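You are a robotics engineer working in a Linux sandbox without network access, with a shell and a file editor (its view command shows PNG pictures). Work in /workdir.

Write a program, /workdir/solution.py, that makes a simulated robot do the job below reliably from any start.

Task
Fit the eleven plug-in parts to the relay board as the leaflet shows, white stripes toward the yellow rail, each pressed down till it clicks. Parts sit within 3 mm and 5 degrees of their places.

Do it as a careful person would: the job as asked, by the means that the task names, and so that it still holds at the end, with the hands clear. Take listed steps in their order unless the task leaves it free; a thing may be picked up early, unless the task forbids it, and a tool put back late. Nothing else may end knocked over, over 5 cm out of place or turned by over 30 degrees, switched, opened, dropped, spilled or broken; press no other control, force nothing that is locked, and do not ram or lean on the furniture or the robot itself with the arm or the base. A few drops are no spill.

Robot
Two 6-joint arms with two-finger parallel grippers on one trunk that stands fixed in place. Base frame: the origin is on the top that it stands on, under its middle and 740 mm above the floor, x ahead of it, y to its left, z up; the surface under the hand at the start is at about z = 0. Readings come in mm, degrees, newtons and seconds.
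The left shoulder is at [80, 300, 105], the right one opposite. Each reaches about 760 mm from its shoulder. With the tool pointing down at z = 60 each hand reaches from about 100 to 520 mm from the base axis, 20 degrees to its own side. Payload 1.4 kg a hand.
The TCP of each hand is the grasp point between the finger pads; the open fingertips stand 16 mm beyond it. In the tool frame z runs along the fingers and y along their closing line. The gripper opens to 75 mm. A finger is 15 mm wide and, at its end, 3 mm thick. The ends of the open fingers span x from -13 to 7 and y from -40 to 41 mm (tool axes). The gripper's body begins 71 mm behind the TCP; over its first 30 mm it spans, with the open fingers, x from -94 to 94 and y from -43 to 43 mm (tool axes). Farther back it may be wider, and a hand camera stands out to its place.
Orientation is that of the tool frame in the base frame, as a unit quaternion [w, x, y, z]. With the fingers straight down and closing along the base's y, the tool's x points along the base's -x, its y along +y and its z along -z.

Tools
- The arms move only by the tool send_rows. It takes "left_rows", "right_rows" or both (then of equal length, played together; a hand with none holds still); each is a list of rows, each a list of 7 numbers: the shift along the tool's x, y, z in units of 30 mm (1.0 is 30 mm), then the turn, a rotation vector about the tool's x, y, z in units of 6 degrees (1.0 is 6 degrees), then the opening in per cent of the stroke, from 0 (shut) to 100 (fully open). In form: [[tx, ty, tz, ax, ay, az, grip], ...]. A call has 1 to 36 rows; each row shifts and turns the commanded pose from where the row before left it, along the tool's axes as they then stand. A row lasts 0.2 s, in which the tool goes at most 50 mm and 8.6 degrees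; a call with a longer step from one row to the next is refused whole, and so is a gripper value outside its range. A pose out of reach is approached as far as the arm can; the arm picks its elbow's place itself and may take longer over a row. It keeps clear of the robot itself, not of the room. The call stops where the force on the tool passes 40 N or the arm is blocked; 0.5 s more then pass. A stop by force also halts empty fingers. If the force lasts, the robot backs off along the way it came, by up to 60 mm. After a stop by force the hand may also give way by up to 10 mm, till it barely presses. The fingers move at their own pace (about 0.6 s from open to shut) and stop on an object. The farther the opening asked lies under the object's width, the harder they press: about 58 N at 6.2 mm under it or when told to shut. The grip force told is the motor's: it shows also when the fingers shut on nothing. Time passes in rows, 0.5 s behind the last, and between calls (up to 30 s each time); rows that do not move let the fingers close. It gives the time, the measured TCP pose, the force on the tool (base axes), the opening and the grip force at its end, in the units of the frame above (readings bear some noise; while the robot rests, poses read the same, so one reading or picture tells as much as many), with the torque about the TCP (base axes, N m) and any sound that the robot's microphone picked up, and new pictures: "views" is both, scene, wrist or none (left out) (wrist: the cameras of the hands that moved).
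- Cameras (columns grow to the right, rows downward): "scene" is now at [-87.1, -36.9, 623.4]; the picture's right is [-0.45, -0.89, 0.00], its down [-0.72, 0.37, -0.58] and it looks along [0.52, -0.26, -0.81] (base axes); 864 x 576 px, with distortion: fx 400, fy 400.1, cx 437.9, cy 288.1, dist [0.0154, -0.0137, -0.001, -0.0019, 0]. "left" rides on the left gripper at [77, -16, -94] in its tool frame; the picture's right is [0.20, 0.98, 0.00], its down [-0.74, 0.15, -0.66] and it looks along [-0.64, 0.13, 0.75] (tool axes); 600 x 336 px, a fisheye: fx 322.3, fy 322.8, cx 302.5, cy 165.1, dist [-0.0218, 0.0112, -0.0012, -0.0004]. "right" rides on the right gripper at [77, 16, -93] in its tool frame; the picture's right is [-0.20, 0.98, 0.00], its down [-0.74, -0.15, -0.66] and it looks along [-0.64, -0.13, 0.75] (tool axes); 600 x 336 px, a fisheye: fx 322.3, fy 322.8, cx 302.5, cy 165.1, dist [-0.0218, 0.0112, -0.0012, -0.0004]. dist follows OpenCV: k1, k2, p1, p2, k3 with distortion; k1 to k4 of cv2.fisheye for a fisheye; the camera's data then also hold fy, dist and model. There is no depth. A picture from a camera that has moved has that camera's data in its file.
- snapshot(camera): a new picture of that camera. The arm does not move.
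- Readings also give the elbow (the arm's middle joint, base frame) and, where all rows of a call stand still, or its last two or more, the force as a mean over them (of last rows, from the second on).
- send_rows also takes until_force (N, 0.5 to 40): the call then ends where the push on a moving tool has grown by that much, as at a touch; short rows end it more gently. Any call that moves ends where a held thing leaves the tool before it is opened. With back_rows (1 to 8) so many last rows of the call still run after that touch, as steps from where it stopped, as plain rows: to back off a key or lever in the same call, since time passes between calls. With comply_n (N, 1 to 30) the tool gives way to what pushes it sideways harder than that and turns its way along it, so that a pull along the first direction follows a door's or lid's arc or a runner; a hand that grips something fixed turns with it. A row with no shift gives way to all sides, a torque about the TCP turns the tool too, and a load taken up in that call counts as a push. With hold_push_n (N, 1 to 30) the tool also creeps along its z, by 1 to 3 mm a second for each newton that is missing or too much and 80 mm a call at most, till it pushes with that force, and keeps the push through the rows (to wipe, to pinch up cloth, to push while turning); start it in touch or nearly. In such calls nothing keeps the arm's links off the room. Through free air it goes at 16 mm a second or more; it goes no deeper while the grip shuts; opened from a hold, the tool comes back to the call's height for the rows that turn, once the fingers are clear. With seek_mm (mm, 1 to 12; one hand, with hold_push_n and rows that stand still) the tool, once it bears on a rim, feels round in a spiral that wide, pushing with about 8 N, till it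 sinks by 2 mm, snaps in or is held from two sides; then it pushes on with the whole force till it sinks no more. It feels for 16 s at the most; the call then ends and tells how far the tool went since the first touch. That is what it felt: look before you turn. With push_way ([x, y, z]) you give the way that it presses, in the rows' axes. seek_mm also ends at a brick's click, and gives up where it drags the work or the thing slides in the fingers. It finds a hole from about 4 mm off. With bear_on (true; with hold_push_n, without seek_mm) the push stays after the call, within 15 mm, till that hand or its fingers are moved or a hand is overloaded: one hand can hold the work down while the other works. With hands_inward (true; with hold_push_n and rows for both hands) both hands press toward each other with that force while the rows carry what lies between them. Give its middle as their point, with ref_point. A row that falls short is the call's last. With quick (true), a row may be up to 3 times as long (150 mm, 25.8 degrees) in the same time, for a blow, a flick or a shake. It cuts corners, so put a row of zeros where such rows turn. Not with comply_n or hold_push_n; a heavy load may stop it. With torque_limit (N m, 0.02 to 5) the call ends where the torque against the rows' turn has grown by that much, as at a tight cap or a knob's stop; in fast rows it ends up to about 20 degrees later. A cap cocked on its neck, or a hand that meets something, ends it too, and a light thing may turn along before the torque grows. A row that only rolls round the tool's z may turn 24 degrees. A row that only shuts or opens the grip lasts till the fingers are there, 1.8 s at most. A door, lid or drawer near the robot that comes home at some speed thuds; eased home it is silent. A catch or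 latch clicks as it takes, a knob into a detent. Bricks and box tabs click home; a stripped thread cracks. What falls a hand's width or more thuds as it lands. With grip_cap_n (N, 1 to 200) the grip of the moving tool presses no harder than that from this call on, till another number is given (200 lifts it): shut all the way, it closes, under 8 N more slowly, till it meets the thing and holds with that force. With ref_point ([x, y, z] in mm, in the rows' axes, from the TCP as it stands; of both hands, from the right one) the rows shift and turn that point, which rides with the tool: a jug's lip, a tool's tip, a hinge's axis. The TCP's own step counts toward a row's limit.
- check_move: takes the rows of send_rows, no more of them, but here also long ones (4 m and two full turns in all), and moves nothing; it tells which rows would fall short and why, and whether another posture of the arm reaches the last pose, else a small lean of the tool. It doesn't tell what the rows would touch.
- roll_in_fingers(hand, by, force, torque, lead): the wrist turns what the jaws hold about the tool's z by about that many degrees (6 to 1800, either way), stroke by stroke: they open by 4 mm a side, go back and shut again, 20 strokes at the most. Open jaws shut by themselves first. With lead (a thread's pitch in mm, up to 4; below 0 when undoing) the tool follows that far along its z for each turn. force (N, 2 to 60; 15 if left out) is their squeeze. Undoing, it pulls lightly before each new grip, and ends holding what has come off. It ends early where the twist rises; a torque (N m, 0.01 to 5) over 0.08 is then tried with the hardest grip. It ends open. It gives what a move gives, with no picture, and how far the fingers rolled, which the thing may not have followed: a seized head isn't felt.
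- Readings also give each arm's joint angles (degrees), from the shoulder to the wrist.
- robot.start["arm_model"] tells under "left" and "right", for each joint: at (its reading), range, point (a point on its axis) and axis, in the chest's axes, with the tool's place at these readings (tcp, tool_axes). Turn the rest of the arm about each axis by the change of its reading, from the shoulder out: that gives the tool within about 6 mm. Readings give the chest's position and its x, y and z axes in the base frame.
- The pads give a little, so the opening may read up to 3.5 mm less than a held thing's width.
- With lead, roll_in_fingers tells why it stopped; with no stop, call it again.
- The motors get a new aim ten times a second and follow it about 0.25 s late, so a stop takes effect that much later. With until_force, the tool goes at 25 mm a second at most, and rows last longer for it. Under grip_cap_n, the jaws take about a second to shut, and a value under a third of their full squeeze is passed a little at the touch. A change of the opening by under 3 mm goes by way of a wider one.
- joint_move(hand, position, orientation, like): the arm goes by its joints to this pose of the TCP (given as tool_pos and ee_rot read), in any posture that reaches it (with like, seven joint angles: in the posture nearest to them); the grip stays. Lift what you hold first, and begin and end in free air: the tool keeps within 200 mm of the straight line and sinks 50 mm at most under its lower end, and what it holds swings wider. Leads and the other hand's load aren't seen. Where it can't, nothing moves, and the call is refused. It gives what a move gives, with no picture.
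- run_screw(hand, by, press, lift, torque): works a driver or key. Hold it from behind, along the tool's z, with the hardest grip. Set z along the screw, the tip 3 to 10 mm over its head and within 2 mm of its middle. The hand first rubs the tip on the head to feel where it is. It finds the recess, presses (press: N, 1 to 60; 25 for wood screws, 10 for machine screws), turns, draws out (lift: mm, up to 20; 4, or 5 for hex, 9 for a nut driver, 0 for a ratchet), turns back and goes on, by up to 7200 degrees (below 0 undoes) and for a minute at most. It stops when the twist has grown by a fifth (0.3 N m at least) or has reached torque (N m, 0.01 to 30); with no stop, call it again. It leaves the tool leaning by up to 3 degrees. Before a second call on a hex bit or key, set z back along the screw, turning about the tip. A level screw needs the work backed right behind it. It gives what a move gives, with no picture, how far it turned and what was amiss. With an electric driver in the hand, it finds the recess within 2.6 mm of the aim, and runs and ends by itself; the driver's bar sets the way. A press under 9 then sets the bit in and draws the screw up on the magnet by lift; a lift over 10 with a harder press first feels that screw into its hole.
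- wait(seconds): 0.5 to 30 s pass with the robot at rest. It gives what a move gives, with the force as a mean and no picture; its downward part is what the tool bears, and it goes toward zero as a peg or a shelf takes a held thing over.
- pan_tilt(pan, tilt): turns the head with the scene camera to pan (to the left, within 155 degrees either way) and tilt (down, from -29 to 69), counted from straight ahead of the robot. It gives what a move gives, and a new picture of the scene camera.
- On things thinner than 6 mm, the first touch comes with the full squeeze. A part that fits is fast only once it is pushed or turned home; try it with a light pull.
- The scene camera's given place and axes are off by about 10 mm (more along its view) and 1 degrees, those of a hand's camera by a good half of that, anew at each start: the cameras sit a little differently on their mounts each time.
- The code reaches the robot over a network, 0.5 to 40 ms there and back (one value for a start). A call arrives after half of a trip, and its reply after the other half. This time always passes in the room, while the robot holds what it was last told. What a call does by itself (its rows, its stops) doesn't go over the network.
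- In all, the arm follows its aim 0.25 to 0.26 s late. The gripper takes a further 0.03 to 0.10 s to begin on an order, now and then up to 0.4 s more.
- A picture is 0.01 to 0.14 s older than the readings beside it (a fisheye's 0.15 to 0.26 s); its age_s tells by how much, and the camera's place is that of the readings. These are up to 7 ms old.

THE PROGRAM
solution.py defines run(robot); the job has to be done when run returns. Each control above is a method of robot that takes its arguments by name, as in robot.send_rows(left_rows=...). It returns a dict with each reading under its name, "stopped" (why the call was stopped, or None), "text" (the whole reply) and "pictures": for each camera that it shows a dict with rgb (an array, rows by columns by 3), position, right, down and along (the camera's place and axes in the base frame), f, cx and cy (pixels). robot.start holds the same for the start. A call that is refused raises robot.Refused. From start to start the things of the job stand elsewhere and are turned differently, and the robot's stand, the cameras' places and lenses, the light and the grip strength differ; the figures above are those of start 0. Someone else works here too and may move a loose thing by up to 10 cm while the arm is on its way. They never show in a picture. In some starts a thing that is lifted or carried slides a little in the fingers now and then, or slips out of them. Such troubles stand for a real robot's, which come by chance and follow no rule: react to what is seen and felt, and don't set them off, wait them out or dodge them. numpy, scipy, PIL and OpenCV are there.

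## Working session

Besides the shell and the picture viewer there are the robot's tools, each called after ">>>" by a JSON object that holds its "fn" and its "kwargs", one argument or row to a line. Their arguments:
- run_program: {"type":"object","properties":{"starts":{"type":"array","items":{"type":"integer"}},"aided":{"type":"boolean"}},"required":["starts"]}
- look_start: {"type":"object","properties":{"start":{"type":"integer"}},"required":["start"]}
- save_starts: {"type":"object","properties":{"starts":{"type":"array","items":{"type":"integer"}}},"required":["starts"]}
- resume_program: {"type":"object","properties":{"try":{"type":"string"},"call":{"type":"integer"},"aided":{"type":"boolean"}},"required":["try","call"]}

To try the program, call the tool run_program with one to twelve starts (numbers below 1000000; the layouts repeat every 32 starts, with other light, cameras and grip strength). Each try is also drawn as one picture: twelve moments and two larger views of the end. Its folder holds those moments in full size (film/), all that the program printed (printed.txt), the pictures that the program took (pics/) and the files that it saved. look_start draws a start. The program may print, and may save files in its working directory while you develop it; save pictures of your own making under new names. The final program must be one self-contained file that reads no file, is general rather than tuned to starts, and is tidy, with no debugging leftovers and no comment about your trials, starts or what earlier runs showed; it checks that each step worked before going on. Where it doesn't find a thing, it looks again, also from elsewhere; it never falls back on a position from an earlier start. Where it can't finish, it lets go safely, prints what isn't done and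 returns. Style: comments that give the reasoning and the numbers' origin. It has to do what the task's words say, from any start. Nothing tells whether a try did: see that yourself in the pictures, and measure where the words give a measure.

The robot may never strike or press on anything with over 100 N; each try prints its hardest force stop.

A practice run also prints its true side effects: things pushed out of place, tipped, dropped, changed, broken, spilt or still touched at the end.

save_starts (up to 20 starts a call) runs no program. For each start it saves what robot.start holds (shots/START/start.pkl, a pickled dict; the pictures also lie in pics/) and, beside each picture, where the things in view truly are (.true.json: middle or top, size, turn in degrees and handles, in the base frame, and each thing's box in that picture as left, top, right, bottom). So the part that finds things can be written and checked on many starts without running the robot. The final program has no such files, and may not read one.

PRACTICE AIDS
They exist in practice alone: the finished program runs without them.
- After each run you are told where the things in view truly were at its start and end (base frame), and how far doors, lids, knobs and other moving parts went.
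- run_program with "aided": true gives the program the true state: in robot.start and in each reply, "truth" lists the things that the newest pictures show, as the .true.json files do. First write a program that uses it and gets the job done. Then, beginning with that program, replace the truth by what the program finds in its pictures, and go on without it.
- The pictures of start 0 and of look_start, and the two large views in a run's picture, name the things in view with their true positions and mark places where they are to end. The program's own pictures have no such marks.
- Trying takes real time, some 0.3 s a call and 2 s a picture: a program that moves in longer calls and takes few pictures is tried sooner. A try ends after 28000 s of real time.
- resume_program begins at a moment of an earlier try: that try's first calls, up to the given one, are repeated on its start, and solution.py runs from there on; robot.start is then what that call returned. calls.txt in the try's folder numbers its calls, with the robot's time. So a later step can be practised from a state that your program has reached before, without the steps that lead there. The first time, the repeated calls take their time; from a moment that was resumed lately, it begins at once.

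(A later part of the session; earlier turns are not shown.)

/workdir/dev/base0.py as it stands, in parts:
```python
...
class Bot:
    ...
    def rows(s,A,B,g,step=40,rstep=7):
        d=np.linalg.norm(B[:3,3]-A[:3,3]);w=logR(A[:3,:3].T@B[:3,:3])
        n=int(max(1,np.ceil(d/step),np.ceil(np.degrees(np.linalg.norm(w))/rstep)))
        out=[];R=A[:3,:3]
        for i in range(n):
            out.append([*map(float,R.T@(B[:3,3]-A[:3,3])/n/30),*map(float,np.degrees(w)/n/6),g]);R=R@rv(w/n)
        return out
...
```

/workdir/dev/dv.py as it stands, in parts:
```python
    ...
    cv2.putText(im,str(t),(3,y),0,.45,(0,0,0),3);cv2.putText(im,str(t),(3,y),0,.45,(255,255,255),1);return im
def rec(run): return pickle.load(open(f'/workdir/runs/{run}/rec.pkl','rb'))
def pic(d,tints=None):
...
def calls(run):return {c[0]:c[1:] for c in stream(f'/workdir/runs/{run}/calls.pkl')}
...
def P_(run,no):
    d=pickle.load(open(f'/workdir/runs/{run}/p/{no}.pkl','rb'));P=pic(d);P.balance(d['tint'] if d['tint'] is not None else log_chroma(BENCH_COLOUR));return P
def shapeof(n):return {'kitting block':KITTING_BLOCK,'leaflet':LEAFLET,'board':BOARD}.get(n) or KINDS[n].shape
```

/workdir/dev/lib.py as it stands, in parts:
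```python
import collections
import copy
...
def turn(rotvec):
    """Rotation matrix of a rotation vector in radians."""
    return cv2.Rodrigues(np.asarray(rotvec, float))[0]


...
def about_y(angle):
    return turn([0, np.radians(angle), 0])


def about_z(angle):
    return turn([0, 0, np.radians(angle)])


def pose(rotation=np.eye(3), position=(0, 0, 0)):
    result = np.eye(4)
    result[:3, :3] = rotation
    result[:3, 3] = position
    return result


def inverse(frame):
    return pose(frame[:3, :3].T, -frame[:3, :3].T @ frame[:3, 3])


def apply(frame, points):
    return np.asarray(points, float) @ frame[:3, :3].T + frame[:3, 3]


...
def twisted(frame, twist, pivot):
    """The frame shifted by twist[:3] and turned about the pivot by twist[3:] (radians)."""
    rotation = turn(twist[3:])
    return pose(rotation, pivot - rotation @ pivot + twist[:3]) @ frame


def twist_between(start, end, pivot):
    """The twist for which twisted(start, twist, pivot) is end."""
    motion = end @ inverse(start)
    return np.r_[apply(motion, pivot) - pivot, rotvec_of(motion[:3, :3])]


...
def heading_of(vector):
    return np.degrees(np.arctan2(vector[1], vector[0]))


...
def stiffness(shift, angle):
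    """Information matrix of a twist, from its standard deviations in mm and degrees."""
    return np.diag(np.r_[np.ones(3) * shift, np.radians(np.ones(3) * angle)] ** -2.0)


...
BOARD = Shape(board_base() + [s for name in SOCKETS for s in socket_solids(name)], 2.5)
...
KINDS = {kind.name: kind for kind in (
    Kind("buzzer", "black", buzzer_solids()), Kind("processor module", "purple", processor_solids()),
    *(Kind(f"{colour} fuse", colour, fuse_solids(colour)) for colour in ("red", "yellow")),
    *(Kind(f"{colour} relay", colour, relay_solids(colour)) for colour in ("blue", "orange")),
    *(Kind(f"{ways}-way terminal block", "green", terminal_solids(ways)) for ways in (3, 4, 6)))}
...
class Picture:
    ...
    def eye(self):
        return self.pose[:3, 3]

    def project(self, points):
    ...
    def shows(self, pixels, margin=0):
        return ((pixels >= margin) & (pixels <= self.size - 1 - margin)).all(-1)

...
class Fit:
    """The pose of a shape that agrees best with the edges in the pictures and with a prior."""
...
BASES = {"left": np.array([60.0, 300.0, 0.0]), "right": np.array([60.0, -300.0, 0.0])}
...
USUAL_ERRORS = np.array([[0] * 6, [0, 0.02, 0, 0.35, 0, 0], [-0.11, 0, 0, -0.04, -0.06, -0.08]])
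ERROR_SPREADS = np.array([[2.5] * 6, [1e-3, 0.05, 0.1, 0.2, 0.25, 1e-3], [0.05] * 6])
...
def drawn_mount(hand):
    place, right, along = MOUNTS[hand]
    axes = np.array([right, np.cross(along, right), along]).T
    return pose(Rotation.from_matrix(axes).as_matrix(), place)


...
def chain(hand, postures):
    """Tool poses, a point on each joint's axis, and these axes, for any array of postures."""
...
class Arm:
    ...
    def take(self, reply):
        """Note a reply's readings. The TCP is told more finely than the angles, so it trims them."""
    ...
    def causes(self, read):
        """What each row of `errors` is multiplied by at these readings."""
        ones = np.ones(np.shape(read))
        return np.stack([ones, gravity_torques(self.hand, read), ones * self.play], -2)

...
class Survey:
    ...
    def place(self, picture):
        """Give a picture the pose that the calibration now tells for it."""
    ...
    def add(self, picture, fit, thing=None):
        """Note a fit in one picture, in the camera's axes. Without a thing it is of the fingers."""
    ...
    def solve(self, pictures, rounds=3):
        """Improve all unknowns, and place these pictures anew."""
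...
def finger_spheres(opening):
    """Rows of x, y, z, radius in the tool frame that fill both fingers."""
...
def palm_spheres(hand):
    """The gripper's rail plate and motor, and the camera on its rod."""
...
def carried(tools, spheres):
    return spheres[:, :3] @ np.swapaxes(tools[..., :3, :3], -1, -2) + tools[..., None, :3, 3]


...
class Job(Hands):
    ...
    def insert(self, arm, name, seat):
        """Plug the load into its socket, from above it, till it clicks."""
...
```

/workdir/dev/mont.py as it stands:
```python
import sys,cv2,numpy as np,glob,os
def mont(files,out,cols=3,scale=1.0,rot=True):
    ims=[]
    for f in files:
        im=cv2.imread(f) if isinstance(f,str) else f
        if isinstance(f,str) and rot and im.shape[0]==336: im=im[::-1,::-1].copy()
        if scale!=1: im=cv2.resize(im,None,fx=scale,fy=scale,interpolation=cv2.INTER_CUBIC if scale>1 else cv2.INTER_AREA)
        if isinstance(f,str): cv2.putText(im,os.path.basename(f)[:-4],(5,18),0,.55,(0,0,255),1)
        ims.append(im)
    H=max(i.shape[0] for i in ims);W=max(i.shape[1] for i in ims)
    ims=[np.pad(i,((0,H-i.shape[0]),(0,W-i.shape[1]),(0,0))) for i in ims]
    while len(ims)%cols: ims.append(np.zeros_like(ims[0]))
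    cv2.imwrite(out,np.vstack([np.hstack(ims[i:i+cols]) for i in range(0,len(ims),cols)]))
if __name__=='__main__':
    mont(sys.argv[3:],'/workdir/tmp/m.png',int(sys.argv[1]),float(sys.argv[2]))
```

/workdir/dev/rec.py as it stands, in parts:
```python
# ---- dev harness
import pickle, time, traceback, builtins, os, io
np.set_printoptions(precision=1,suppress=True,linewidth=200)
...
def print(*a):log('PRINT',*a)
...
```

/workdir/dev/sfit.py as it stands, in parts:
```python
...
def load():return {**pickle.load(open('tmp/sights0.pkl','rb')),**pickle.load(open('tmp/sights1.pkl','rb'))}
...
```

View /workdir/tmp/m.png

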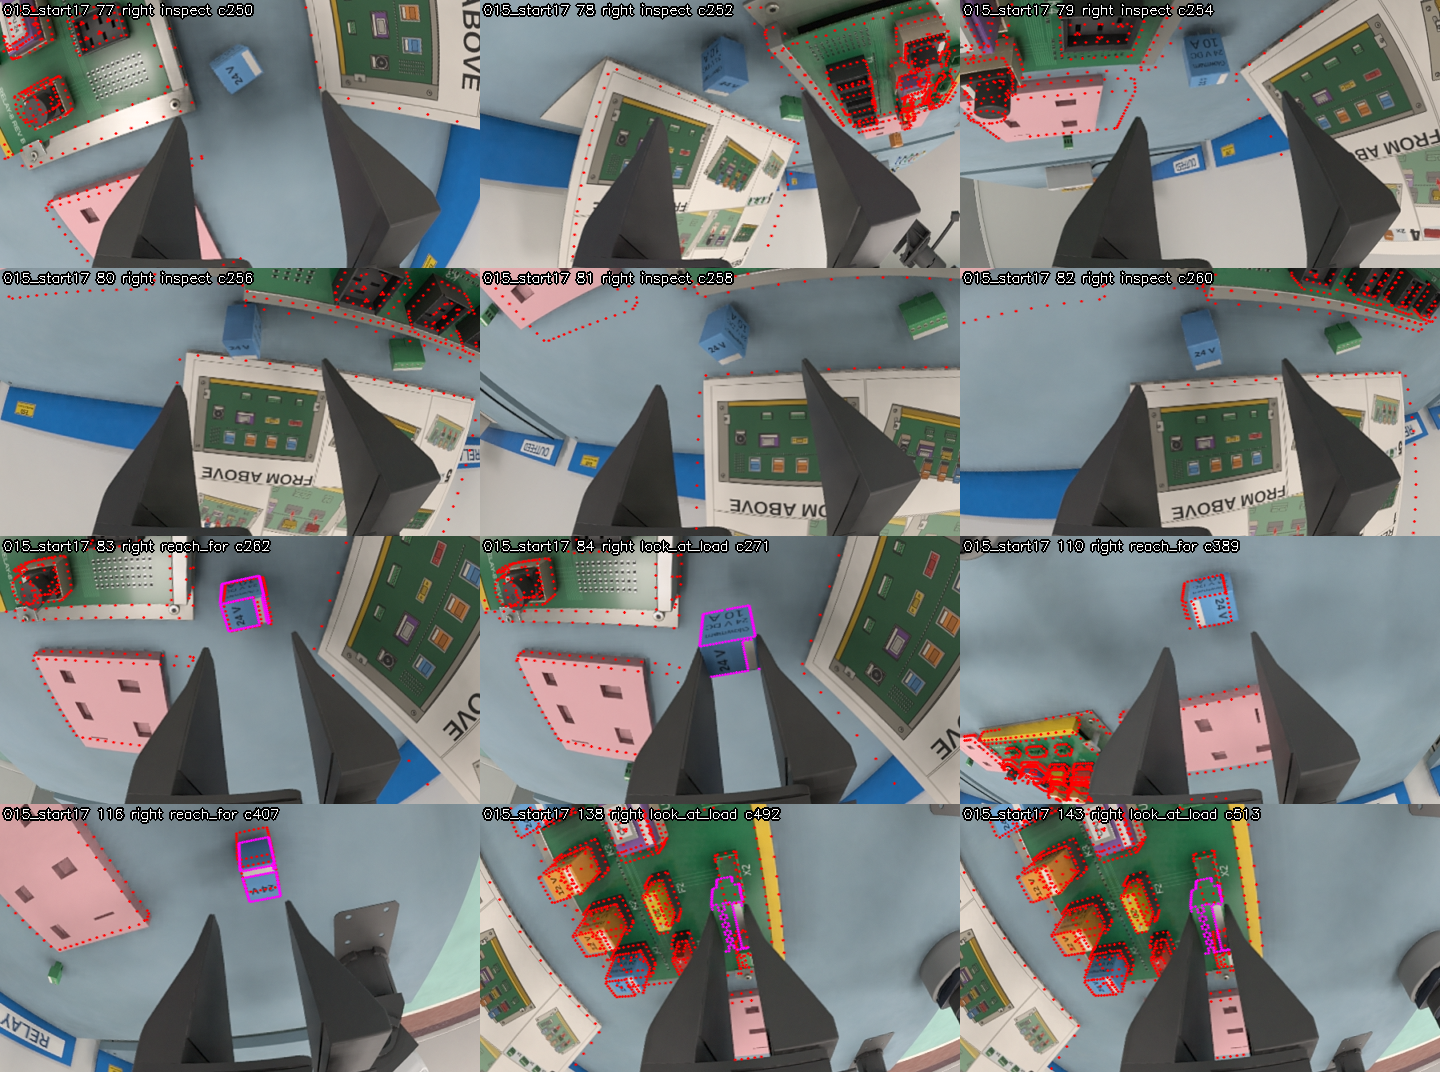

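```bash
cd /workdir; export OMP_NUM_THREADS=1 OPENBLAS_NUM_THREADS=1
cat >> dev/dv.py <<'E'
def load_state(path):
    class U(pickle.Unpickler):
        def persistent_load(s,i):return None if i[0]=='robot' else getattr(lib,i[1]) if i[0]=='g' else KINDS[i[1]] if i[0]=='kind' else KINDS[i[1]].shape
        def find_class(s,m,n):return getattr(lib,n) if hasattr(lib,n) and not m.startswith(('numpy','collections','builtins')) else super().find_class(m,n)
    return U(open('/workdir/runs/'+path.replace('_','_start',1),'rb')).load()
E
cat > tmp/cal1.py <<'E'
import sys;sys.path.insert(0,'/workdir/dev')
from dv import *
c,_=load_state('015_17/state545.pkl')
print(np.array(c.survey.strains).round(0))
for h,a in c.arms.items():print(h,a.errors)
print(c.survey.mounts)
out=[]
t0=time.time()
for no in range(1,171):
    P=P_('015_start17',no)
    if P.camera!='right':continue
    c.survey.place(P)
    if not (P.shows(P.project(apply(c.board.pose,BOARD.corners)))&((apply(c.board.pose,BOARD.corners)-P.eye)@P.pose[:3,2]>0)).mean()>0.25:continue
    others=[(shapeof(n),T) for n,T in P.things]
    f=Fit([P],BOARD,c.board.pose,stiffness(10,2),(12,8,5,3,2,2),others)
    tw=twist_between(c.board.pose,f.pose,P.eye+150*P.pose[:3,2])
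    print(no,P.by[-2],'%.2f %d'%(f.share,f.matched),tw*[1,1,1,57.3,57.3,57.3],P.read.round(0))
    if f.share>0.45 and f.matched>60:
        c.survey.add(P,f,c.board);out.append(no)
print(time.time()-t0)
pickle.dump([(v.camera,getattr(v,'read',None),getattr(v,'causes',None),None if t is None else id(t),t and t.pose,t and (t.shape is BOARD),rel,piv,inf,pull) for v,t,rel,piv,inf,pull in c.survey.sightings],open('tmp/sight17.pkl','wb'))
c.survey.solve([]);c.survey.solve([])
print(np.array(c.survey.strains).round(0))
for h,a in c.arms.items():print(h,a.errors)
E
python3 tmp/cal1.py
```

```text
[ 2.  6.  6.  0.  6. 19.  5.  8.  9.  5. 19. 14. 16.  1.  2.  1.  2.  3.  2.  4. 13.  8.  1.  5.  0.  3.  4.  3.  8.  6.  3.  5.  1.  3.  4. 10.  4. 10. 17.  4.  6. 13.  1.  7.  5. 19.  7. 15.  6.
  4.  8.  2.  6.  2.  2.  0. 17. 25.  3. 10.  1.  4. 21.  4.  6.  1.  3.]
left [[-0.24  0.21 -1.13 -3.21  1.4  -1.63]
 [ 0.    0.03  0.14  0.68  0.22  0.  ]
 [-0.07  0.09 -0.01 -0.04 -0.09 -0.04]]
right [[-0.59  0.78  0.62 -1.86  0.47 -4.34]
 [ 0.   -0.   -0.14  0.14 -0.1  -0.  ]
 [-0.07 -0.15 -0.   -0.05  0.04 -0.02]]
{'left': array([-4.46,  3.12, -2.37,  0.  , -0.01, -0.  ]), 'right': array([-3.68,  0.06, -0.53,  0.01, -0.01,  0.01]), 'scene': array([  3.52, -17.72,  13.27,  -0.  ,   0.  ,   0.03])}
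3 work 0.86 433 [-1.04 -2.11 -2.34 -0.12 -0.07 -0.12] [ 0. 26. 74. 82. -0.  1.]
7 calibrate 0.63 484 [ 0.92 -0.17 -1.67  0.06 -0.05 -0.03] [ -6.   3. 111.  67. -32.  77.]
8 calibrate 0.73 581 [ 0.14  0.21 -1.22  0.02 -0.01 -0.04] [ 62.  10. 119.  73.  48. -44.]
9 calibrate 0.76 624 [ 0.24 -0.6  -1.04 -0.2   0.05 -0.16] [  19.  -35.  141.   46.   -1. -108.]
10 calibrate 0.71 657 [-0.39  0.89 -0.48  0.1   0.06  0.07] [ 19. -48. 153.  30.  -2. 113.]
11 calibrate 0.71 525 [ 1.03 -1.49 -0.91 -0.15  0.12 -0.14] [ 33.   4. 105.  77.  14. -71.]
12 calibrate 0.66 605 [-1.01 -0.38 -0.99  0.    0.16  0.22] [-14. -52. 167.  17. -44.  91.]
13 calibrate 0.63 549 [-0.22  1.02 -1.08  0.3  -0.15  0.16] [ 33.  10.  98.  77.  13. 104.]
17 inspect 0.62 362 [-0.7   0.17 -2.02  0.2   0.19 -0.  ] [ -4.   4. 124.  73. -23.  71.]
18 inspect 0.66 371 [-0.21  0.15 -1.1  -0.02  0.36 -0.01] [ 24. -46. 145.  53.  -7.  38.]
19 reach_for 0.67 256 [ 0.63  1.1  -0.69  0.1  -0.09  0.06] [ 48. -17. 130.  67.   0. -87.]
20 look_at_load 0.66 248 [ 0.16  1.23 -1.23 -0.13  0.11  0.05] [ 49. -16. 131.  67.   0. -87.]
21 look_at_load 0.54 218 [ 0.16 -0.72 -1.35 -0.03 -0.09 -0.  ] [ -7.   6. 105.  71.  -0.  57.]
22 look_at_load 0.53 217 [-0.03 -0.57 -1.81  0.16  0.    0.04] [ -7.   8. 106.  69.  -1.  57.]
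27 inspect 0.68 121 [-2.63 -2.64  1.9  -0.91  0.65 -0.14] [-41.  27.  85.  74.  15. -69.]
31 look_at_load 0.49 281 [ 0.78 -0.07 -2.82  0.06  0.14  0.01] [  6.   1. 110.  70.   4. 100.]
32 look_at_load 0.44 259 [ 0.38  0.03 -1.6  -0.03 -0.05  0.1 ] [  8.   4. 111.  69.   6. 102.]
34 inspect 0.67 341 [ 0.17  2.15 -0.56  0.44  0.43 -0.15] [71. 16. 97. 56. 15. 54.]
46 inspect 0.66 226 [ 0.28  1.61 -1.03  0.27  0.42 -0.08] [72. 16. 97. 55. 16. 35.]
57 look_at_load 0.65 245 [-1.69 -2.08 -1.19 -0.35  0.92  0.15] [-78.  -8. 124.  64. -15. -89.]
58 set_down 0.64 222 [-3.2  -4.08  0.04 -0.51  0.98 -0.01] [-78.  -7. 125.  64. -14. -89.]
61 inspect 0.72 190 [-0.57 -1.43 -1.51 -0.36  0.8   0.21] [-83.  -9. 122.  68. -15. -90.]
65 reach_for 0.64 206 [-0.43 -2.8   0.22 -0.74  0.68  0.28] [-76.  -7. 124.  63. -12. -87.]
66 look_at_load 0.65 260 [-2.23 -2.94 -0.2  -0.53  0.69  0.03] [-76.  -6. 125.  63. -13. -87.]
75 look_at_load 0.57 225 [ 0.27  0.85 -1.22  0.24  0.19 -0.41] [ 39. -28. 150.  10.  32.  28.]
76 look_at_load 0.52 236 [-0.09  1.21 -0.94  0.36  0.14 -0.37] [ 39. -27. 152.   7.  31.  30.]
77 inspect 0.51 137 [ 2.23 -0.19  2.39 -2.17 -0.67  0.32] [-20.  20.  94.  56. -19.  76.]
78 inspect 0.65 310 [ 0.48 -0.95 -3.09 -0.28  0.07  0.19] [-17.  20.  93.  61. -33. -76.]
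80 inspect 0.69 185 [ 0.13 -2.54 -3.9  -0.07  0.1  -0.11] [ -0.   3. 113.  34.   2. -15.]
82 inspect 0.80 218 [ 0.2  -1.4  -3.23 -0.09 -0.04  0.04] [-10.  21.  89.  58. -17. -24.]
85 look_at_load 0.59 210 [ 0.5  -0.51 -3.    0.57  0.3   0.29] [ 33.  27.  74.  79.  -2. -52.]
86 look_at_load 0.54 204 [-0.02  0.07 -0.92  0.38  0.04  0.14] [ 34.  29.  76.  77.  -2. -52.]
87 inspect 0.55 190 [-1.51 -0.31 -0.71 -0.35  0.64 -0.02] [ 69.  -4. 120.  79.  -2. -33.]
88 inspect 0.65 308 [-0.52  1.21 -1.58 -0.46  0.66 -0.01] [ 87. -10. 125.  79.  26.  99.]
89 inspect 0.64 336 [-0.28  1.21 -1.14  0.28  0.46 -0.02] [ 85. -27. 134.  68.  19.  30.]
90 reach_for 0.65 371 [-0.15  1.34 -0.85  0.42  0.47  0.09] [ 58. -14. 127.  69.  -2.  13.]
91 look_at_load 0.66 383 [-1.33  0.72 -1.33  0.08  0.65  0.21] [ 58. -14. 126.  69.  -2.  12.]
92 look_at_load 0.51 263 [ 0.57 -0.54 -1.23  0.22  0.08  0.06] [ 28.  22.  82.  78.  -1. -58.]
93 look_at_load 0.50 257 [ 0.31 -0.63 -1.23 -0.    0.11  0.02] [ 28.  23.  84.  75.  -1. -58.]
100 inspect 0.46 118 [-2.33  0.71  3.14  0.72  0.79  0.15] [ 22. -28. 145.  50. -31.  73.]
102 inspect 0.61 128 [-0.38  1.77 -0.56 -0.08  0.43 -0.37] [ 50. -32. 140.  48. -23. -32.]
103 reach_for 0.66 337 [ 0.87  1.2  -0.61  0.48  0.35 -0.16] [ 61.   2. 112.  67.  -1.  20.]
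104 look_at_load 0.66 360 [-0.78  1.41 -1.51  0.31  0.53  0.11] [ 61.   2. 111.  67.  -1.  20.]
105 look_at_load 0.51 310 [ 0.95 -0.7  -2.19  0.11  0.05  0.11] [ 20.  16.  89.  75.  -2. -66.]
106 look_at_load 0.48 287 [ 0.75 -1.15 -1.2  -0.17  0.06  0.15] [ 20.  18.  92.  72.  -2. -66.]
110 reach_for 0.64 303 [-3.05  2.12  3.31  1.13  0.2   0.23] [71. 37. 63. 81. -1. 80.]
118 look_at_load 0.59 230 [-0.29  0.36 -2.99 -0.07  0.05  0.2 ] [ 6. 13. 95. 64.  1. 10.]
119 look_at_load 0.52 202 [-0.36 -0.01 -4.21  0.03  0.18  0.11] [ 6. 13. 99. 61.  1. 10.]
120 inspect 0.49 141 [ 0.63 -0.47 -3.1   0.09  0.32  0.01] [  1.  23.  89.  58. -19.  56.]
121 inspect 0.61 267 [ 0.8  -0.27 -0.77 -0.2  -0.42  0.34] [  13.   30.   75.   77.  -16. -109.]
127 inspect 0.56 279 [-1.43  2.35 -0.92  0.08  0.74  0.21] [ 37.  -6. 121.  51.  -3.  84.]
128 inspect 0.59 276 [-1.01  1.5  -1.23  0.02  0.36 -0.  ] [ 61.  14.  99.  76.  28. 109.]
134 look_at_load 0.52 342 [-0.97  0.75 -2.57  0.18  0.57  0.21] [33. 12. 98. 72. -1. 38.]
135 look_at_load 0.51 313 [-0.79  1.4  -1.49  0.62  0.24  0.21] [ 34.  12. 103.  66.  -1.  39.]
136 reach_for 0.55 299 [ 0.57 -0.55 -0.87  0.34 -0.38 -0.11] [11. 36. 66. 78. -1. 79.]
137 look_at_load 0.58 296 [ 0.37  0.41 -2.42  0.24 -0.11 -0.11] [11. 37. 68. 77. -1. 79.]
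138 look_at_load 0.69 342 [ 0.21 -0.34 -2.71 -0.46  0.87  0.18] [ 36.   2. 110.  70.  -0. -50.]
140 inspect 0.66 197 [-5.59 -4.84  2.02 -0.2   1.27 -0.05] [ -95.   -3.  118.   76.  -28. -105.]
143 look_at_load 0.69 352 [ 0.65  0.49 -2.57 -0.22  0.33  0.08] [ 36.   1. 110.  70.  -0. -50.]
148 look_at_load 0.45 291 [-0.16  0.82 -1.26  0.22 -0.04  0.15] [ 26.  -3. 114.  62.   3.  31.]
149 look_at_load 0.47 311 [-0.06  0.84 -1.32  0.26 -0.05  0.15] [ 26.  -2. 118.  58.   3.  31.]
154 reach_for 0.63 224 [-0.5   1.83 -1.35  0.5   0.07  0.23] [ 55.  -0. 116.  65.  -0.  58.]
155 inspect 0.46 111 [-0.66  0.78 -0.94  0.55  0.62  0.25] [ 38. -10. 129.  56. -20.  64.]
164 look_at_load 0.68 324 [ 0.43 -0.16 -2.09 -0.18  0.53  0.16] [ 24.  -5. 117.  70.  -0. -61.]
169 look_at_load 0.53 382 [-1.27 -0.31 -1.55  0.01  0.19  0.19] [ 10.  10. 103.  78.  -3.  15.]
170 look_at_load 0.53 342 [-1.35 -0.58 -1.46 -0.03  0.31  0.15] [ 11.  11. 107.  74.  -3.  14.]
9.978224754333496
[ 1.  2.  7.  1.  3.  5.  2.  6.  6.  7. 13.  7.  5.  1.  2.  1.  2.  1.  1.  7.  6.  7.  1.  3.  0.  4.  4.  2.  5.  9.  6.  3.  2.  6.  9. 22.  5. 20. 19. 11. 10. 24.  1.  6. 10. 16.  7. 16. 11.
 10. 10.  4.  5.  2.  3.  0. 25. 33.  3. 14.  1.  4. 23.  6. 20.  2.  8.  9.  4.  5.  6.  7. 13.  7.  5.  9.  2.  1.  2.  0.  1.  4.  3.  5.  3.  6.  5.  4.  6.  2. 10. 13. 93.  1. 17.  2.  6.  1.
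  7. 31.  8.  5.  5.  3.  1. 30.  6. 13.  2.  4.  6.  8. 11. 14.  6.  5. 21. 19.  3. 12.  5.  7. 20.  4.  5.  3.  4.  6.  3.  3.  5.  1.]
left [[-0.36  0.14 -1.04 -3.14  1.59 -1.97]
 [ 0.    0.04  0.15  0.71  0.28  0.  ]
 [-0.07  0.08 -0.03 -0.04 -0.1  -0.04]]
right [[-0.53  0.56  0.74 -1.31  0.37 -4.3 ]
 [ 0.    0.03 -0.16  0.45  0.39 -0.  ]
 [-0.09 -0.05 -0.01 -0.02 -0.01 -0.04]]
```

```bash
cd /workdir; export OMP_NUM_THREADS=1 OPENBLAS_NUM_THREADS=1
cat > tmp/cal2.py <<'E'
import sys;sys.path.insert(0,'/workdir/dev')
from dv import *
from scipy.optimize import least_squares
S=[s for s in pickle.load(open('tmp/sight17.pkl','rb')) if s[0]=='right' and (s[3] is None or s[5])]
print(len(S))
board=[s[4] for s in S if s[5]][0]
reads=np.array([s[1] for s in S]);causes=np.array([s[2] for s in S])
Ls=[]
for s in S:
    w,v=np.linalg.eigh((s[8]+s[8].T)/2);Ls.append((v*np.sqrt(np.maximum(w,0))).T)
def fk(post,tw):
    tools,joints,axes=chain('right',post)
    # small twists in each link: tw (6 links x 6) in arm-plane-ish local axes
    out=[]
    for T,J,A,q in zip(tools,joints,axes,post):
        d=np.zeros(3);w=np.zeros(3)
        for i in range(6):
            if not tw[i].any():continue
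            if i==0:R=np.eye(3)
            elif i==1:R=about_z(q[0])
            elif i==2:R=about_z(q[0])@about_y(q[1])
            elif i==3:R=about_z(q[0])@about_y(q[1]+q[2])
            elif i==4:R=about_z(q[0])@about_y(q[1]+q[2]+q[3])
            else:R=np.array([A[4],np.cross(A[5],A[4]),A[5]]).T
            wi=R@np.radians(tw[i,3:]);w+=wi;d+=R@tw[i,:3]+np.cross(wi,T[:3,3]-J[i])
        out.append(pose(turn(w)@T[:3,:3],T[:3,3]+d))
    return out
groups={'base':(np.r_[[4,4,7,.5,.5,.5],ERROR_SPREADS.ravel(),[100,100,.25,.2,.2,30]]),
 'scale':np.full(6,1.),'sin':np.full(12,1.),'sin2':np.full(12,1.),'links':np.tile([2,2,2,0,0,0],6),'tilts':np.tile([0,0,0,.5,.5,.5],6),'basez':np.array([5.]),'basetilt':np.array([1.,1]),'grav':np.full(6,1.),'play':np.full(6,.5)}
def solve(names):
    sd=np.concatenate([groups[n] for n in names]);act=sd>0
    def res(z):
        x=np.zeros(len(sd));x[act]=z*sd[act];P={};i=0
        for n in names:P[n]=x[i:i+len(groups[n])];i+=len(groups[n])
        b=P['base'];mount=drawn_mount('right')@pose(turn(np.radians(b[3:6])),b[:3]);err=USUAL_ERRORS+b[6:24].reshape(3,6)
        B=twisted(pose(about_z(heading_of(board[:,0])),board[:3,3]*[1,1,0]),b[24:]*[1,1,1,1/57.3,1/57.3,1/57.3],board[:3,3])
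        post=reads+(err*causes).sum(1);r=np.radians(reads-[0,10,100,60,0,0])
        if 'scale' in P:post=post+P['scale']*r
        if 'grav' in P:post=post+P['grav']*causes[:,1]
        if 'play' in P:post=post+P['play']*causes[:,2]
        if 'sin' in P:post=post+P['sin'][:6]*np.sin(r)+P['sin'][6:]*(np.cos(r)-1)
        if 'sin2' in P:post=post+P['sin2'][:6]*np.sin(2*r)+P['sin2'][6:]*(np.cos(2*r)-1)
        tw=(P.get('links',np.zeros(36))+P.get('tilts',np.zeros(36))).reshape(6,6)
        if 'basez' in P:tw[0,2]+=P['basez'][0]
        if 'basetilt' in P:tw[0,3:5]+=P['basetilt']
        out=[]
        for s,T,L in zip(S,fk(post,tw),Ls):
            pred=inverse(T@mount)@(B if s[5] else T)
            out.append(L@twist_between(pred,s[6],s[7]))
        res.P=P;res.o=np.array(out)
        return np.r_[np.concatenate(out),z]
    z=np.zeros(act.sum())
    for it in range(3):
        r=res(z);J=np.array([(res(z+1e-3*e)-r)/1e-3 for e in np.eye(len(z))]).T;z=z-np.linalg.lstsq(J,r,rcond=None)[0]
    r=res(z);print(names[1:],'chi2 %.0f'%(r@r),'prior %.0f'%(z@z),'evid %.0f'%(r@r+np.linalg.slogdet(J.T@J)[1]),{k:v for k,v in res.P.items() if k!='base' and len(v)<13},flush=True)
    return res.P,res.o
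P,o=solve(['base']);print(P['base'])
for g in list(groups)[1:]:
    P,o=solve(['base',g])
    if len(P[g])>12:print(P[g].reshape(6,6))
E
python3 tmp/cal2.py
```

```text
75
[] chi2 663 prior 73 evid 836 {}
[-3.37  0.19 -0.23  0.35 -0.49  0.48 -0.02  0.44  0.28 -0.86  0.37 -4.3  -0.    0.02 -0.15  0.12  0.31  0.    0.01 -0.03 -0.02  0.02  0.05  0.05 -3.71  2.21 -0.87  0.03  1.39  0.51]
['scale'] chi2 615 prior 72 evid 822 {'scale': array([ 0.03, -0.51, -0.15, -0.67, -0.12,  0.04])}
['sin'] chi2 586 prior 74 evid 817 {'sin': array([ 0.  , -0.54, -0.1 , -0.87, -0.13,  0.04, -0.02, -0.79,  0.35,  0.65,  0.04, -0.05])}
['sin2'] chi2 585 prior 77 evid 834 {'sin2': array([-0.03, -0.52, -0.03, -0.4 , -0.11, -0.01, -0.02, -0.49,  0.13,  0.09,  0.  , -0.01])}
['links'] chi2 549 prior 76 evid 757 {}
[[ 0.   -0.    3.57  0.    0.    0.  ]
 [ 1.1   0.    3.57  0.    0.    0.  ]
 [-0.04  0.   -0.68  0.    0.    0.  ]
 [ 0.47  0.   -0.29  0.    0.    0.  ]
 [-0.05  0.    0.26  0.    0.    0.  ]
 [-0.05 -0.41  0.49  0.    0.    0.  ]]
['tilts'] chi2 525 prior 26 evid 739 {}
[[ 0.    0.    0.   -0.01 -1.31  0.  ]
 [ 0.    0.    0.    0.01 -0.03 -0.06]
 [ 0.    0.    0.   -0.02 -0.54 -0.01]
 [ 0.    0.    0.    0.02 -0.63 -0.  ]
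 [ 0.    0.    0.    0.01  0.18 -0.08]
 [ 0.    0.    0.    0.01 -0.06 -0.27]]
['basez'] chi2 581 prior 69 evid 758 {'basez': array([5.88])}
['basetilt'] chi2 529 prior 18 evid 709 {'basetilt': array([-0.03, -1.31])}
['grav'] chi2 659 prior 70 evid 848 {'grav': array([ 0.  ,  0.02, -0.17,  0.15,  0.35,  0.  ])}
['play'] chi2 661 prior 71 evid 861 {'play': array([ 0.01, -0.03, -0.02,  0.03,  0.05,  0.05])}
```

```bash
cd /workdir; export OMP_NUM_THREADS=1 OPENBLAS_NUM_THREADS=1
cat > tmp/cal3.py <<'E'
import sys;sys.path.insert(0,'/workdir/dev')
from dv import *
def solve(S,hand,extra):
    S=[s for s in S if s[0].camera==hand and (s[1] is None or s[1].shape is BOARD)]
    if len(S)<6:return
    board=[s[1].pose for s in S if s[1]][0]
    reads=np.array([s[0].read for s in S]);causes=np.array([s[0].causes for s in S]);Ls=[]
    for s in S:
        w,v=np.linalg.eigh((s[4]+s[4].T)/2);Ls.append((v*np.sqrt(np.maximum(w,0))).T)
    sd=np.r_[[4,4,7,.5,.5,.5],ERROR_SPREADS.ravel(),[100,100,.25,.2,.2,30],extra];sd[6]=.01
    def res(z):
        b=z*sd;mount=drawn_mount(hand)@pose(turn(np.radians(b[3:6])),b[:3]);err=USUAL_ERRORS+b[6:24].reshape(3,6)
        B=twisted(pose(about_z(heading_of(board[:,0])),board[:3,3]*[1,1,0]),b[24:30]*[1,1,1,1/57.3,1/57.3,1/57.3],board[:3,3])
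        W=twisted(np.eye(4),np.r_[0,0,b[30],np.radians(b[31:33]),0],np.zeros(3))
        tools=W@chain(hand,reads+(err*causes).sum(1))[0];res.B=B
        return np.r_[np.concatenate([L@twist_between(inverse(T@mount)@(B if s[1] else T),s[2],s[3]) for s,T,L in zip(S,tools,Ls)]),z]
    z=np.zeros(len(sd))
    for it in range(3):
        r=res(z);J=np.array([(res(z+1e-3*e)-r)/1e-3 for e in np.eye(len(z))]).T;z=z-np.linalg.lstsq(J,r,rcond=None)[0]
    r=res(z);e=np.sqrt(np.diag(np.linalg.inv(J.T@J)))*sd;b=z*sd
    print('  ',hand,len(S),'chi2 %.0f'%(r@r),'z,rx,ry',b[30:],'+-',e[30:],'off',b[7:12],'grav',b[13:17],'board',res.B[:2,3],'%.2f'%heading_of(res.B[:,0]))
for run in ('015_17','015_1','014_18','014_21','014_29','014_30'):
    fs=sorted(glob.glob('runs/'+run.replace('_','_start')+'/state*.pkl'),key=lambda f:int(f.split('state')[1][:-4]))
    if not fs:continue
    c,_=load_state(run+'/'+os.path.basename(fs[-1]));print(run,c.survey.mounts['scene']*[1,1,1,57.3,57.3,57.3])
    for hand in ('right','left'):
        for extra in ([.001]*3,[10,2,2]):solve(c.survey.sightings,hand,extra)
E
python3 tmp/cal3.py
```

```text
015_17 [  3.52 -17.72  13.27  -0.12   0.19   1.44]
   right 10 chi2 71 z,rx,ry [ 0. -0. -0.] +- [0. 0. 0.] off [ 0.22  0.49 -1.4   0.46 -4.23] grav [-0.01 -0.12 -0.28 -0.4 ] board [ 340.8  -203.89] -90.13
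   right 10 chi2 35 z,rx,ry [-0.9   0.03 -1.36] +- [2.15 0.22 0.26] off [ 0.78  0.97 -2.25  0.37 -4.35] grav [-0.   -0.05 -0.19  0.06] board [ 338.86 -204.2 ] -90.06
   left 8 chi2 34 z,rx,ry [-0.  0. -0.] +- [0. 0. 0.] off [ 0.49 -0.12 -3.58  1.37 -1.48] grav [-0.01  0.02 -0.01 -0.07] board [ 345.86 -206.5 ] -90.48
   left 8 chi2 19 z,rx,ry [-3.52  0.29 -0.95] +- [2.75 0.48 0.35] off [ 0.5  -0.14 -3.49  1.52 -1.76] grav [-0.01  0.04 -0.06 -0.02] board [ 344.54 -206.15] -90.38
015_1 [11.   -1.2  12.93 -0.16  0.13 -0.03]
   right 10 chi2 75 z,rx,ry [-0. -0. -0.] +- [0. 0. 0.] off [-0.12  0.56  1.57  0.7  -2.92] grav [ 0.01 -0.02  0.04 -0.16] board [ 325.95 -203.67] -89.98
   right 10 chi2 55 z,rx,ry [-6.84 -0.3  -1.01] +- [2.2  0.22 0.25] off [ 0.05  0.34  1.9   0.63 -2.91] grav [ 0.02 -0.03  0.04  0.03] board [ 325.03 -203.57] -90.00
014_18 [ -5.07 -11.77  11.15  -0.14   0.31  -1.42]
   right 10 chi2 42 z,rx,ry [-0.  0. -0.] +- [0. 0. 0.] off [-0.15 -0.16 -1.16  1.03 -0.83] grav [ 0.01 -0.03 -0.04 -0.23] board [ 455.28 -190.14] -45.20
   right 10 chi2 34 z,rx,ry [-4.35  0.07 -0.83] +- [2.07 0.23 0.32] off [ 0.09 -0.21 -1.03  1.01 -0.79] grav [ 0.02 -0.03  0.01 -0.06] board [ 454.33 -190.38] -45.23
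014_29 [ 1.95 -5.68 -7.21  0.13 -0.12 -1.11]
   right 10 chi2 36 z,rx,ry [-0. -0. -0.] +- [0. 0. 0.] off [-0.45  0.18 -2.67  0.07  3.75] grav [ 0.02 -0.06  0.04 -0.09] board [ 460.02 -184.96] -44.71
   right 10 chi2 33 z,rx,ry [-2.    0.04 -0.52] +- [2.34 0.23 0.31] off [-0.21  0.24 -2.67  0.06  3.77] grav [ 0.02 -0.06  0.05  0.04] board [ 459.31 -185.16] -44.72
014_30 [  0.23   5.03 -27.33  -1.03   0.57   0.11]
   right 10 chi2 54 z,rx,ry [-0.  0. -0.] +- [0. 0. 0.] off [-0.2   0.52  1.44  0.97 -1.98] grav [ 0.   -0.05 -0.03  0.04] board [ 442.03 -191.28] -45.29
   right 10 chi2 49 z,rx,ry [-4.47  0.04 -0.52] +- [2.11 0.22 0.34] off [-0.28  0.26  1.73  0.96 -1.94] grav [ 0.02 -0.04  0.05  0.09] board [ 441.62 -191.33] -45.32
```

```bash
cd /workdir; export OMP_NUM_THREADS=1 OPENBLAS_NUM_THREADS=1
cat > tmp/cal4.py <<'E'
exec(open('/workdir/tmp/cal3.py').read().split("for run in")[0])
for run,st in (('015_17',545),('015_1',87)):
    c,_=load_state(f'{run}/state{st}.pkl');R=run.replace('_','_start')
    for no in range(17,len(os.listdir(f'runs/{R}/p'))+1):
        P=P_(R,no)
        if P.camera=='scene' or P.by[-2]=='calibrate':continue
        c.survey.place(P)
        if not (P.shows(P.project(apply(c.board.pose,BOARD.corners)))&((apply(c.board.pose,BOARD.corners)-P.eye)@P.pose[:3,2]>0)).mean()>0.25:continue
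        f=Fit([P],BOARD,c.board.pose,stiffness(10,2),(12,8,5,3,2,2),[(shapeof(n),T) for n,T in P.things])
        if f.share>0.5 and f.matched>150:c.survey.add(P,f,c.board)
    print(run)
    for hand in ('right','left'):
        for extra in ([.001]*3,[10,2,2]):solve(c.survey.sightings,hand,extra)
E
python3 tmp/cal4.py
```

```text
015_17
   right 56 chi2 430 z,rx,ry [ 0. -0. -0.] +- [0. 0. 0.] off [ 0.42  0.17 -0.82  0.39 -4.27] grav [ 0.02 -0.14  0.17  0.22] board [ 339.36 -203.64] -90.07
   right 56 chi2 320 z,rx,ry [-2.87 -0.02 -1.46] +- [1.54 0.2  0.2 ] off [ 0.67  0.4  -1.83  0.37 -4.28] grav [ 0.02 -0.03  0.1   0.48] board [ 339.19 -203.62] -90.07
   left 17 chi2 121 z,rx,ry [ 0.  0. -0.] +- [0. 0. 0.] off [ 0.53 -0.86 -3.52  1.55 -1.67] grav [-0.01  0.11  0.09 -0.07] board [ 345.19 -207.03] -90.44
   left 17 chi2 103 z,rx,ry [-2.85  0.31 -0.86] +- [1.91 0.26 0.23] off [ 0.63 -0.87 -3.54  1.61 -1.71] grav [-0.01  0.12  0.05  0.01] board [ 344.77 -206.93] -90.44
015_1
   right 17 chi2 147 z,rx,ry [-0. -0. -0.] +- [0. 0. 0.] off [ 0.27  0.53  1.69  0.68 -2.91] grav [-0.01 -0.06  0.04 -0.01] board [ 326.16 -203.46] -90.03
   right 17 chi2 123 z,rx,ry [-7.71 -0.21 -0.97] +- [1.77 0.21 0.22] off [ 0.34  0.29  2.14  0.65 -2.92] grav [-0.01 -0.09  0.01  0.11] board [ 325.67 -203.42] -90.01
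```

```bash
cd /workdir; export OMP_NUM_THREADS=1 OPENBLAS_NUM_THREADS=1
cat > tmp/t1.py <<'E'
import sys;sys.path.insert(0,'/workdir/dev')
from dv import *
for run in ('015_start17','015_start1'):
    C=calls(run)
    for n,(name,k,r) in C.items():
        if k.get('until_force'):
            h='left' if 'left_rows' in k else 'right';rows=np.array(k[h+'_rows']);p=[C[m][2] for m in range(n-1,0,-1) if h+'_tool_pos' in C[m][2]][0]
            print(run[-2:],n,h[0],len(rows),'len %.0f'%(30*np.linalg.norm(rows[:,:3].sum(0))),'gone %.0f'%np.linalg.norm(np.array(r[h+'_tool_pos'])-p[h+'_tool_pos']),np.array(p[h+'_ft_force']),np.array(r[h+'_ft_force']),'r %.0f'%np.linalg.norm((np.array(r[h+'_tool_pos'])-BASES[h])[:2]),(r['stopped'] or '')[:150])
E
python3 tmp/t1.py
```

```text
17 32 r 4 len 30 gone 30 [-1.9 -0.3 -1.8] [-0.8  0.4 -0.1] r 194 
17 65 r 5 len 31 gone 30 [0.8 0.9 0.8] [-0.5 -0.5  0.4] r 381 
17 131 l 4 len 28 gone 28 [-0.1  0.1  0.1] [ 0.9 -0.2  1.7] r 300 
17 161 r 4 len 25 gone 22 [ 0.8 -1.5  0.4] [ 0.  -0.8  1.1] r 453 
17 172 r 2 len 10 gone 3 [0.2 0.7 0.8] [-0.2  0.8  0.6] r 228 stopped in row 2 (right hand): the force on the tool changed by as much as was asked; the commanded pose now lies on the row's line, as far along as t
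17 179 r 4 len 28 gone 16 [-0.6 -1.3  1.3] [0.3 0.1 0.6] r 237 stopped in row 4 (right hand): the force on the tool changed by as much as was asked; the commanded pose now lies on the row's line, as far along as t
17 194 r 4 len 27 gone 27 [-0.8  1.1 -0.3] [ 0.3 -2.   2.7] r 226 
17 202 r 5 len 36 gone 35 [-0.6 -1.6  0.5] [0.1 0.  0.9] r 226 
17 203 r 3 len 10 gone 10 [0.1 0.  0.9] [0.4 0.2 1.6] r 225 
17 215 r 4 len 29 gone 20 [ 0.6 -0.5  1.2] [-0.3 -0.1 -0.1] r 219 stopped in row 4 (right hand): the force on the tool changed by as much as was asked; the commanded pose now lies on the row's line, as far along as t
17 224 r 4 len 28 gone 27 [-0.5  0.8  0.6] [-0.7  0.4  0.6] r 222 
17 264 r 4 len 26 gone 22 [ 3.1 -0.7  1.1] [ 1.1 -0.5  0. ] r 406 
17 299 r 5 len 31 gone 33 [-0.2  0.2  1.1] [ 0.5 -0.3  1.3] r 159 
17 329 l 4 len 26 gone 28 [-1.3  2.9 -0.9] [ 0.4 -0.7  0.8] r 276 
17 340 l 4 len 27 gone 20 [-1.6  3.1 -1.2] [-1.4  1.9  0.1] r 390 
17 341 l 3 len 18 gone 11 [-1.4  1.9  0.1] [ 1.  -3.2  2. ] r 386 
17 356 r 4 len 29 gone 27 [-0.1  0.4  0.8] [0.2 0.8 0.1] r 240 
17 409 r 4 len 29 gone 27 [0.2 2.2 0.3] [0.5 0.3 0.5] r 421 
17 459 r 5 len 31 gone 29 [ 0.  -0.3  0.5] [ 0.5 -0.1  0.4] r 413 
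17 483 r 4 len 30 gone 32 [ 1.5 -0.3  0.3] [ 0.4 -0.3  0.5] r 420 
17 494 r 5 len 37 gone 35 [-0.8  0.2 -0.6] [ 0.8  0.4 -0.1] r 227 
17 495 r 2 len 9 gone 1 [ 0.8  0.4 -0.1] [-0.9  0.5  0.8] r 226 stopped in row 2 (right hand): the force on the tool changed by as much as was asked; the commanded pose now lies on the row's line, as far along as t
17 505 r 4 len 28 gone 27 [-0.5 -0.1  0.3] [-0.6  0.1  0.7] r 230 
17 515 r 5 len 36 gone 37 [ 0.4 -0.7  0.1] [ 0.3 -0.2  0.4] r 234 
17 516 r 2 len 8 gone 3 [ 0.3 -0.2  0.4] [ 0.5 -1.3  5.1] r 236 
17 528 r 4 len 29 gone 29 [-0.4 -0.6  0.8] [ 0.1 -0.3  0.8] r 238 
17 550 l 5 len 31 gone 30 [ 0.1 -0.6  0.1] [ 0.3 -0.2  0.9] r 398 
17 559 l 2 len 9 gone 3 [-0.5  0.   1.3] [-0.5 -1.   4.9] r 378 
17 577 r 4 len 29 gone 28 [-0.2  0.6  0.8] [-0.4  0.   1. ] r 242 
17 586 r 5 len 39 gone 38 [-0.8  0.   2.3] [ 0.  -1.8  1.2] r 236 
17 587 r 2 len 9 gone 4 [ 0.  -1.8  1.2] [ 0.6 -1.8  6.6] r 236 
17 599 r 4 len 28 gone 29 [-0.1 -0.5  1.7] [-0.3  2.3  0. ] r 236 
17 608 r 5 len 37 gone 36 [-0.8  1.1 -1.1] [ 0.2 -1.   1.3] r 238 
17 609 r 2 len 10 gone 5 [ 0.2 -1.   1.3] [ 0.8 -1.6  4.9] r 237 
17 621 r 4 len 28 gone 29 [ 0.5 -0.4  1.1] [0.3 0.4 0.9] r 242 
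t1 40 r 4 len 21 gone 1 [2.4 3.  0.8] [-1.3 -2.3 -0.3] r 545 stopped in row 2 (right hand): the force on the tool changed by as much as was asked; the commanded pose now lies on the row's line, as far along as t
t1 49 r 4 len 27 gone 26 [-0.5 -2.   0.5] [ 0.  -0.4  0.4] r 543 
t1 58 r 2 len 9 gone 2 [-0.4 -0.6  0.2] [-0.4  1.6  3.1] r 281 
t1 67 r 4 len 28 gone 28 [0.1 0.5 1.2] [-0.7 -1.1  1.7] r 284 
t1 99 r 4 len 27 gone 26 [-2.9  0.5 -1. ] [ 0.1  0.4 -0.2] r 279 
```

```bash
cd /workdir; export OMP_NUM_THREADS=1 OPENBLAS_NUM_THREADS=1
cat > tmp/t2.py <<'E'
import sys;sys.path.insert(0,'/workdir/dev')
from dv import *
C=calls('015_start17');c,_=load_state('015_17/state248.pkl');a=c.arms['right']
for n in (171,172,173,178,179,194,214,215,224,494,495,516):
    name,k,r=C[n];a.take(r);T=a.tool
    sp=palm_spheres('right');fs=finger_spheres(a.width)
    print(n,'tcp',T[:3,3],'z',T[:3,2],'x',T[:3,0],'w',a.width,'tip %.1f palm %.1f'%((carried(T,fs)[:,2]-fs[:,3]).min(),(carried(T,sp)[:,2]-sp[:,3]).min()),a.read.round(0),r['right_ft_force'],r['right_moment'])
print(C[179][2]['text'][:1500])
E
python3 tmp/t2.py; SC=0.8 python3 dev/see.py 015_17:57,58,59,62,67,70
```

```text
171 tcp [ 104.45 -534.63   25.87] z [ 0.22  0.05 -0.97] x [-0.94 -0.26 -0.23] w 29.2 tip 9.2 palm 90.7 [-78.  -4. 130.  55. -14. -89.] [0.2, 0.7, 0.8] [0.01, -0.01, 0.0]
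172 tcp [ 104.2  -533.59   23.33] z [ 0.22  0.05 -0.97] x [-0.94 -0.25 -0.23] w 29.2 tip 6.7 palm 88.2 [-78.  -4. 131.  55. -14. -89.] [-0.2, 0.8, 0.6] [-0.03, 0.04, -0.04]
173 tcp [ 104.03 -533.6    23.32] z [ 0.22  0.05 -0.97] x [-0.94 -0.25 -0.23] w 41.8 tip 6.6 palm 88.3 [-78.  -4. 131.  55. -14. -89.] [0.3, -0.8, -0.6] [0.02, 0.03, 0.01]
178 tcp [  94.46 -533.82   45.77] z [ 0.66  0.18 -0.73] x [0.71 0.19 0.68] w 45.8 tip 30.2 palm 36.0 [-111.   22.  116.   72.  -34.   49.] [-0.6, -1.3, 1.3] [0.04, -0.04, -0.01]
179 tcp [  95.06 -533.1    30.19] z [ 0.66  0.18 -0.73] x [0.71 0.18 0.68] w 45.8 tip 14.4 palm 20.2 [-111.   24.  118.   68.  -34.   50.] [0.3, 0.1, 0.6] [0.06, -0.03, -0.03]
194 tcp [ 106.7  -531.08   17.47] z [ 0.21  0.05 -0.98] x [-0.94 -0.25 -0.21] w 46.0 tip 0.9 palm 84.1 [-76.  -4. 132.  53. -13. -87.] [0.3, -2.0, 2.7] [0.06, 0.03, 0.03]
214 tcp [  97.19 -515.48   46.36] z [ 0.59 -0.32 -0.74] x [ 0.65 -0.35  0.67] w 45.8 tip 30.7 palm 38.3 [-121.  -11.  151.   44.  -43.   90.] [0.6, -0.5, 1.2] [-0.01, -0.03, 0.03]
215 tcp [  96.4  -515.5    27.27] z [ 0.59 -0.32 -0.74] x [ 0.66 -0.34  0.68] w 45.8 tip 11.3 palm 18.4 [-121.   -6.  153.   37.  -43.   89.] [-0.3, -0.1, -0.1] [0.05, 0.01, 0.01]
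224 tcp [  99.37 -520.16   19.81] z [ 0.41 -0.23 -0.88] x [ 0.78 -0.42  0.47] w 45.9 tip 2.9 palm 39.9 [-110.  -14.  151.   39.  -28.  103.] [-0.7, 0.4, 0.6] [0.03, -0.01, 0.03]
494 tcp [ 108.84 -529.79   37.66] z [-0.01  0.01 -1.  ] x [-0.49  0.87  0.01] w 13.8 tip 21.6 palm 105.4 [-74.   5. 119.  58.  -0. -10.] [0.8, 0.4, -0.1] [-0.01, 0.0, 0.02]
495 tcp [ 109.18 -528.68   36.67] z [-0.01  0.02 -1.  ] x [-0.49  0.87  0.02] w 13.8 tip 20.6 palm 104.1 [-74.   5. 120.  58.  -0. -10.] [-0.9, 0.5, 0.8] [0.05, 0.01, -0.01]
516 tcp [ 137.19 -530.08   31.61] z [-0.01  0.01 -1.  ] x [-0.49  0.87  0.01] w 14.1 tip 15.5 palm 99.1 [-69.   7. 118.  56.  -0.  -4.] [0.5, -1.3, 5.1] [-0.07, -0.02, 0.01]
clock: 362.3
left_tool_pos: [315.8, 260.3, 208.6]
left_ee_rot: [0.318, 0.091, 0.944, -0.012]
left_ft_force: [-0.2, -0.2, -0.3]
left_moment: [-0.03, -0.01, -0.04]
left_width: 74.9
left_gripper_force: 0.1
left_joint angles: [10.0, -24.5, 0.0, 109.4, 58.0, 91.5, -1.4]
left_elbow: [-28.7, 317.1, 347.4]
right_tool_pos: [100.1, -533.8, 37.0]
right_ee_rot: [-0.07, 0.923, 0.082, 0.369]
right_ft_force: [0.3, 0.1, 0.6]
right_moment: [0.06, -0.03, -0.03]
right_width: 45.8
right_gripper_force: 0.1
right_joint angles: [-110.8, 24.0, 0.0, 117.9, 68.1, 56.1, 49.6]
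right_elbow: [15.5, -421.1, 344.6]
right joints allow a turn about the tool's z of: [60.0, -180.0]
chest position: [0.1, -0.1, 105.0]
chest axes: [[1.0, 0.0, 0.0], [0.0, 1.0, 0.0], [0.0, 0.0, 1.0]]
head pan, tilt: [-60.7, 43.3]
stopped in row 4 (right hand): the force on the tool changed by as much as was asked; the commanded pose now lies on the row's line, as far along as the tool got
```

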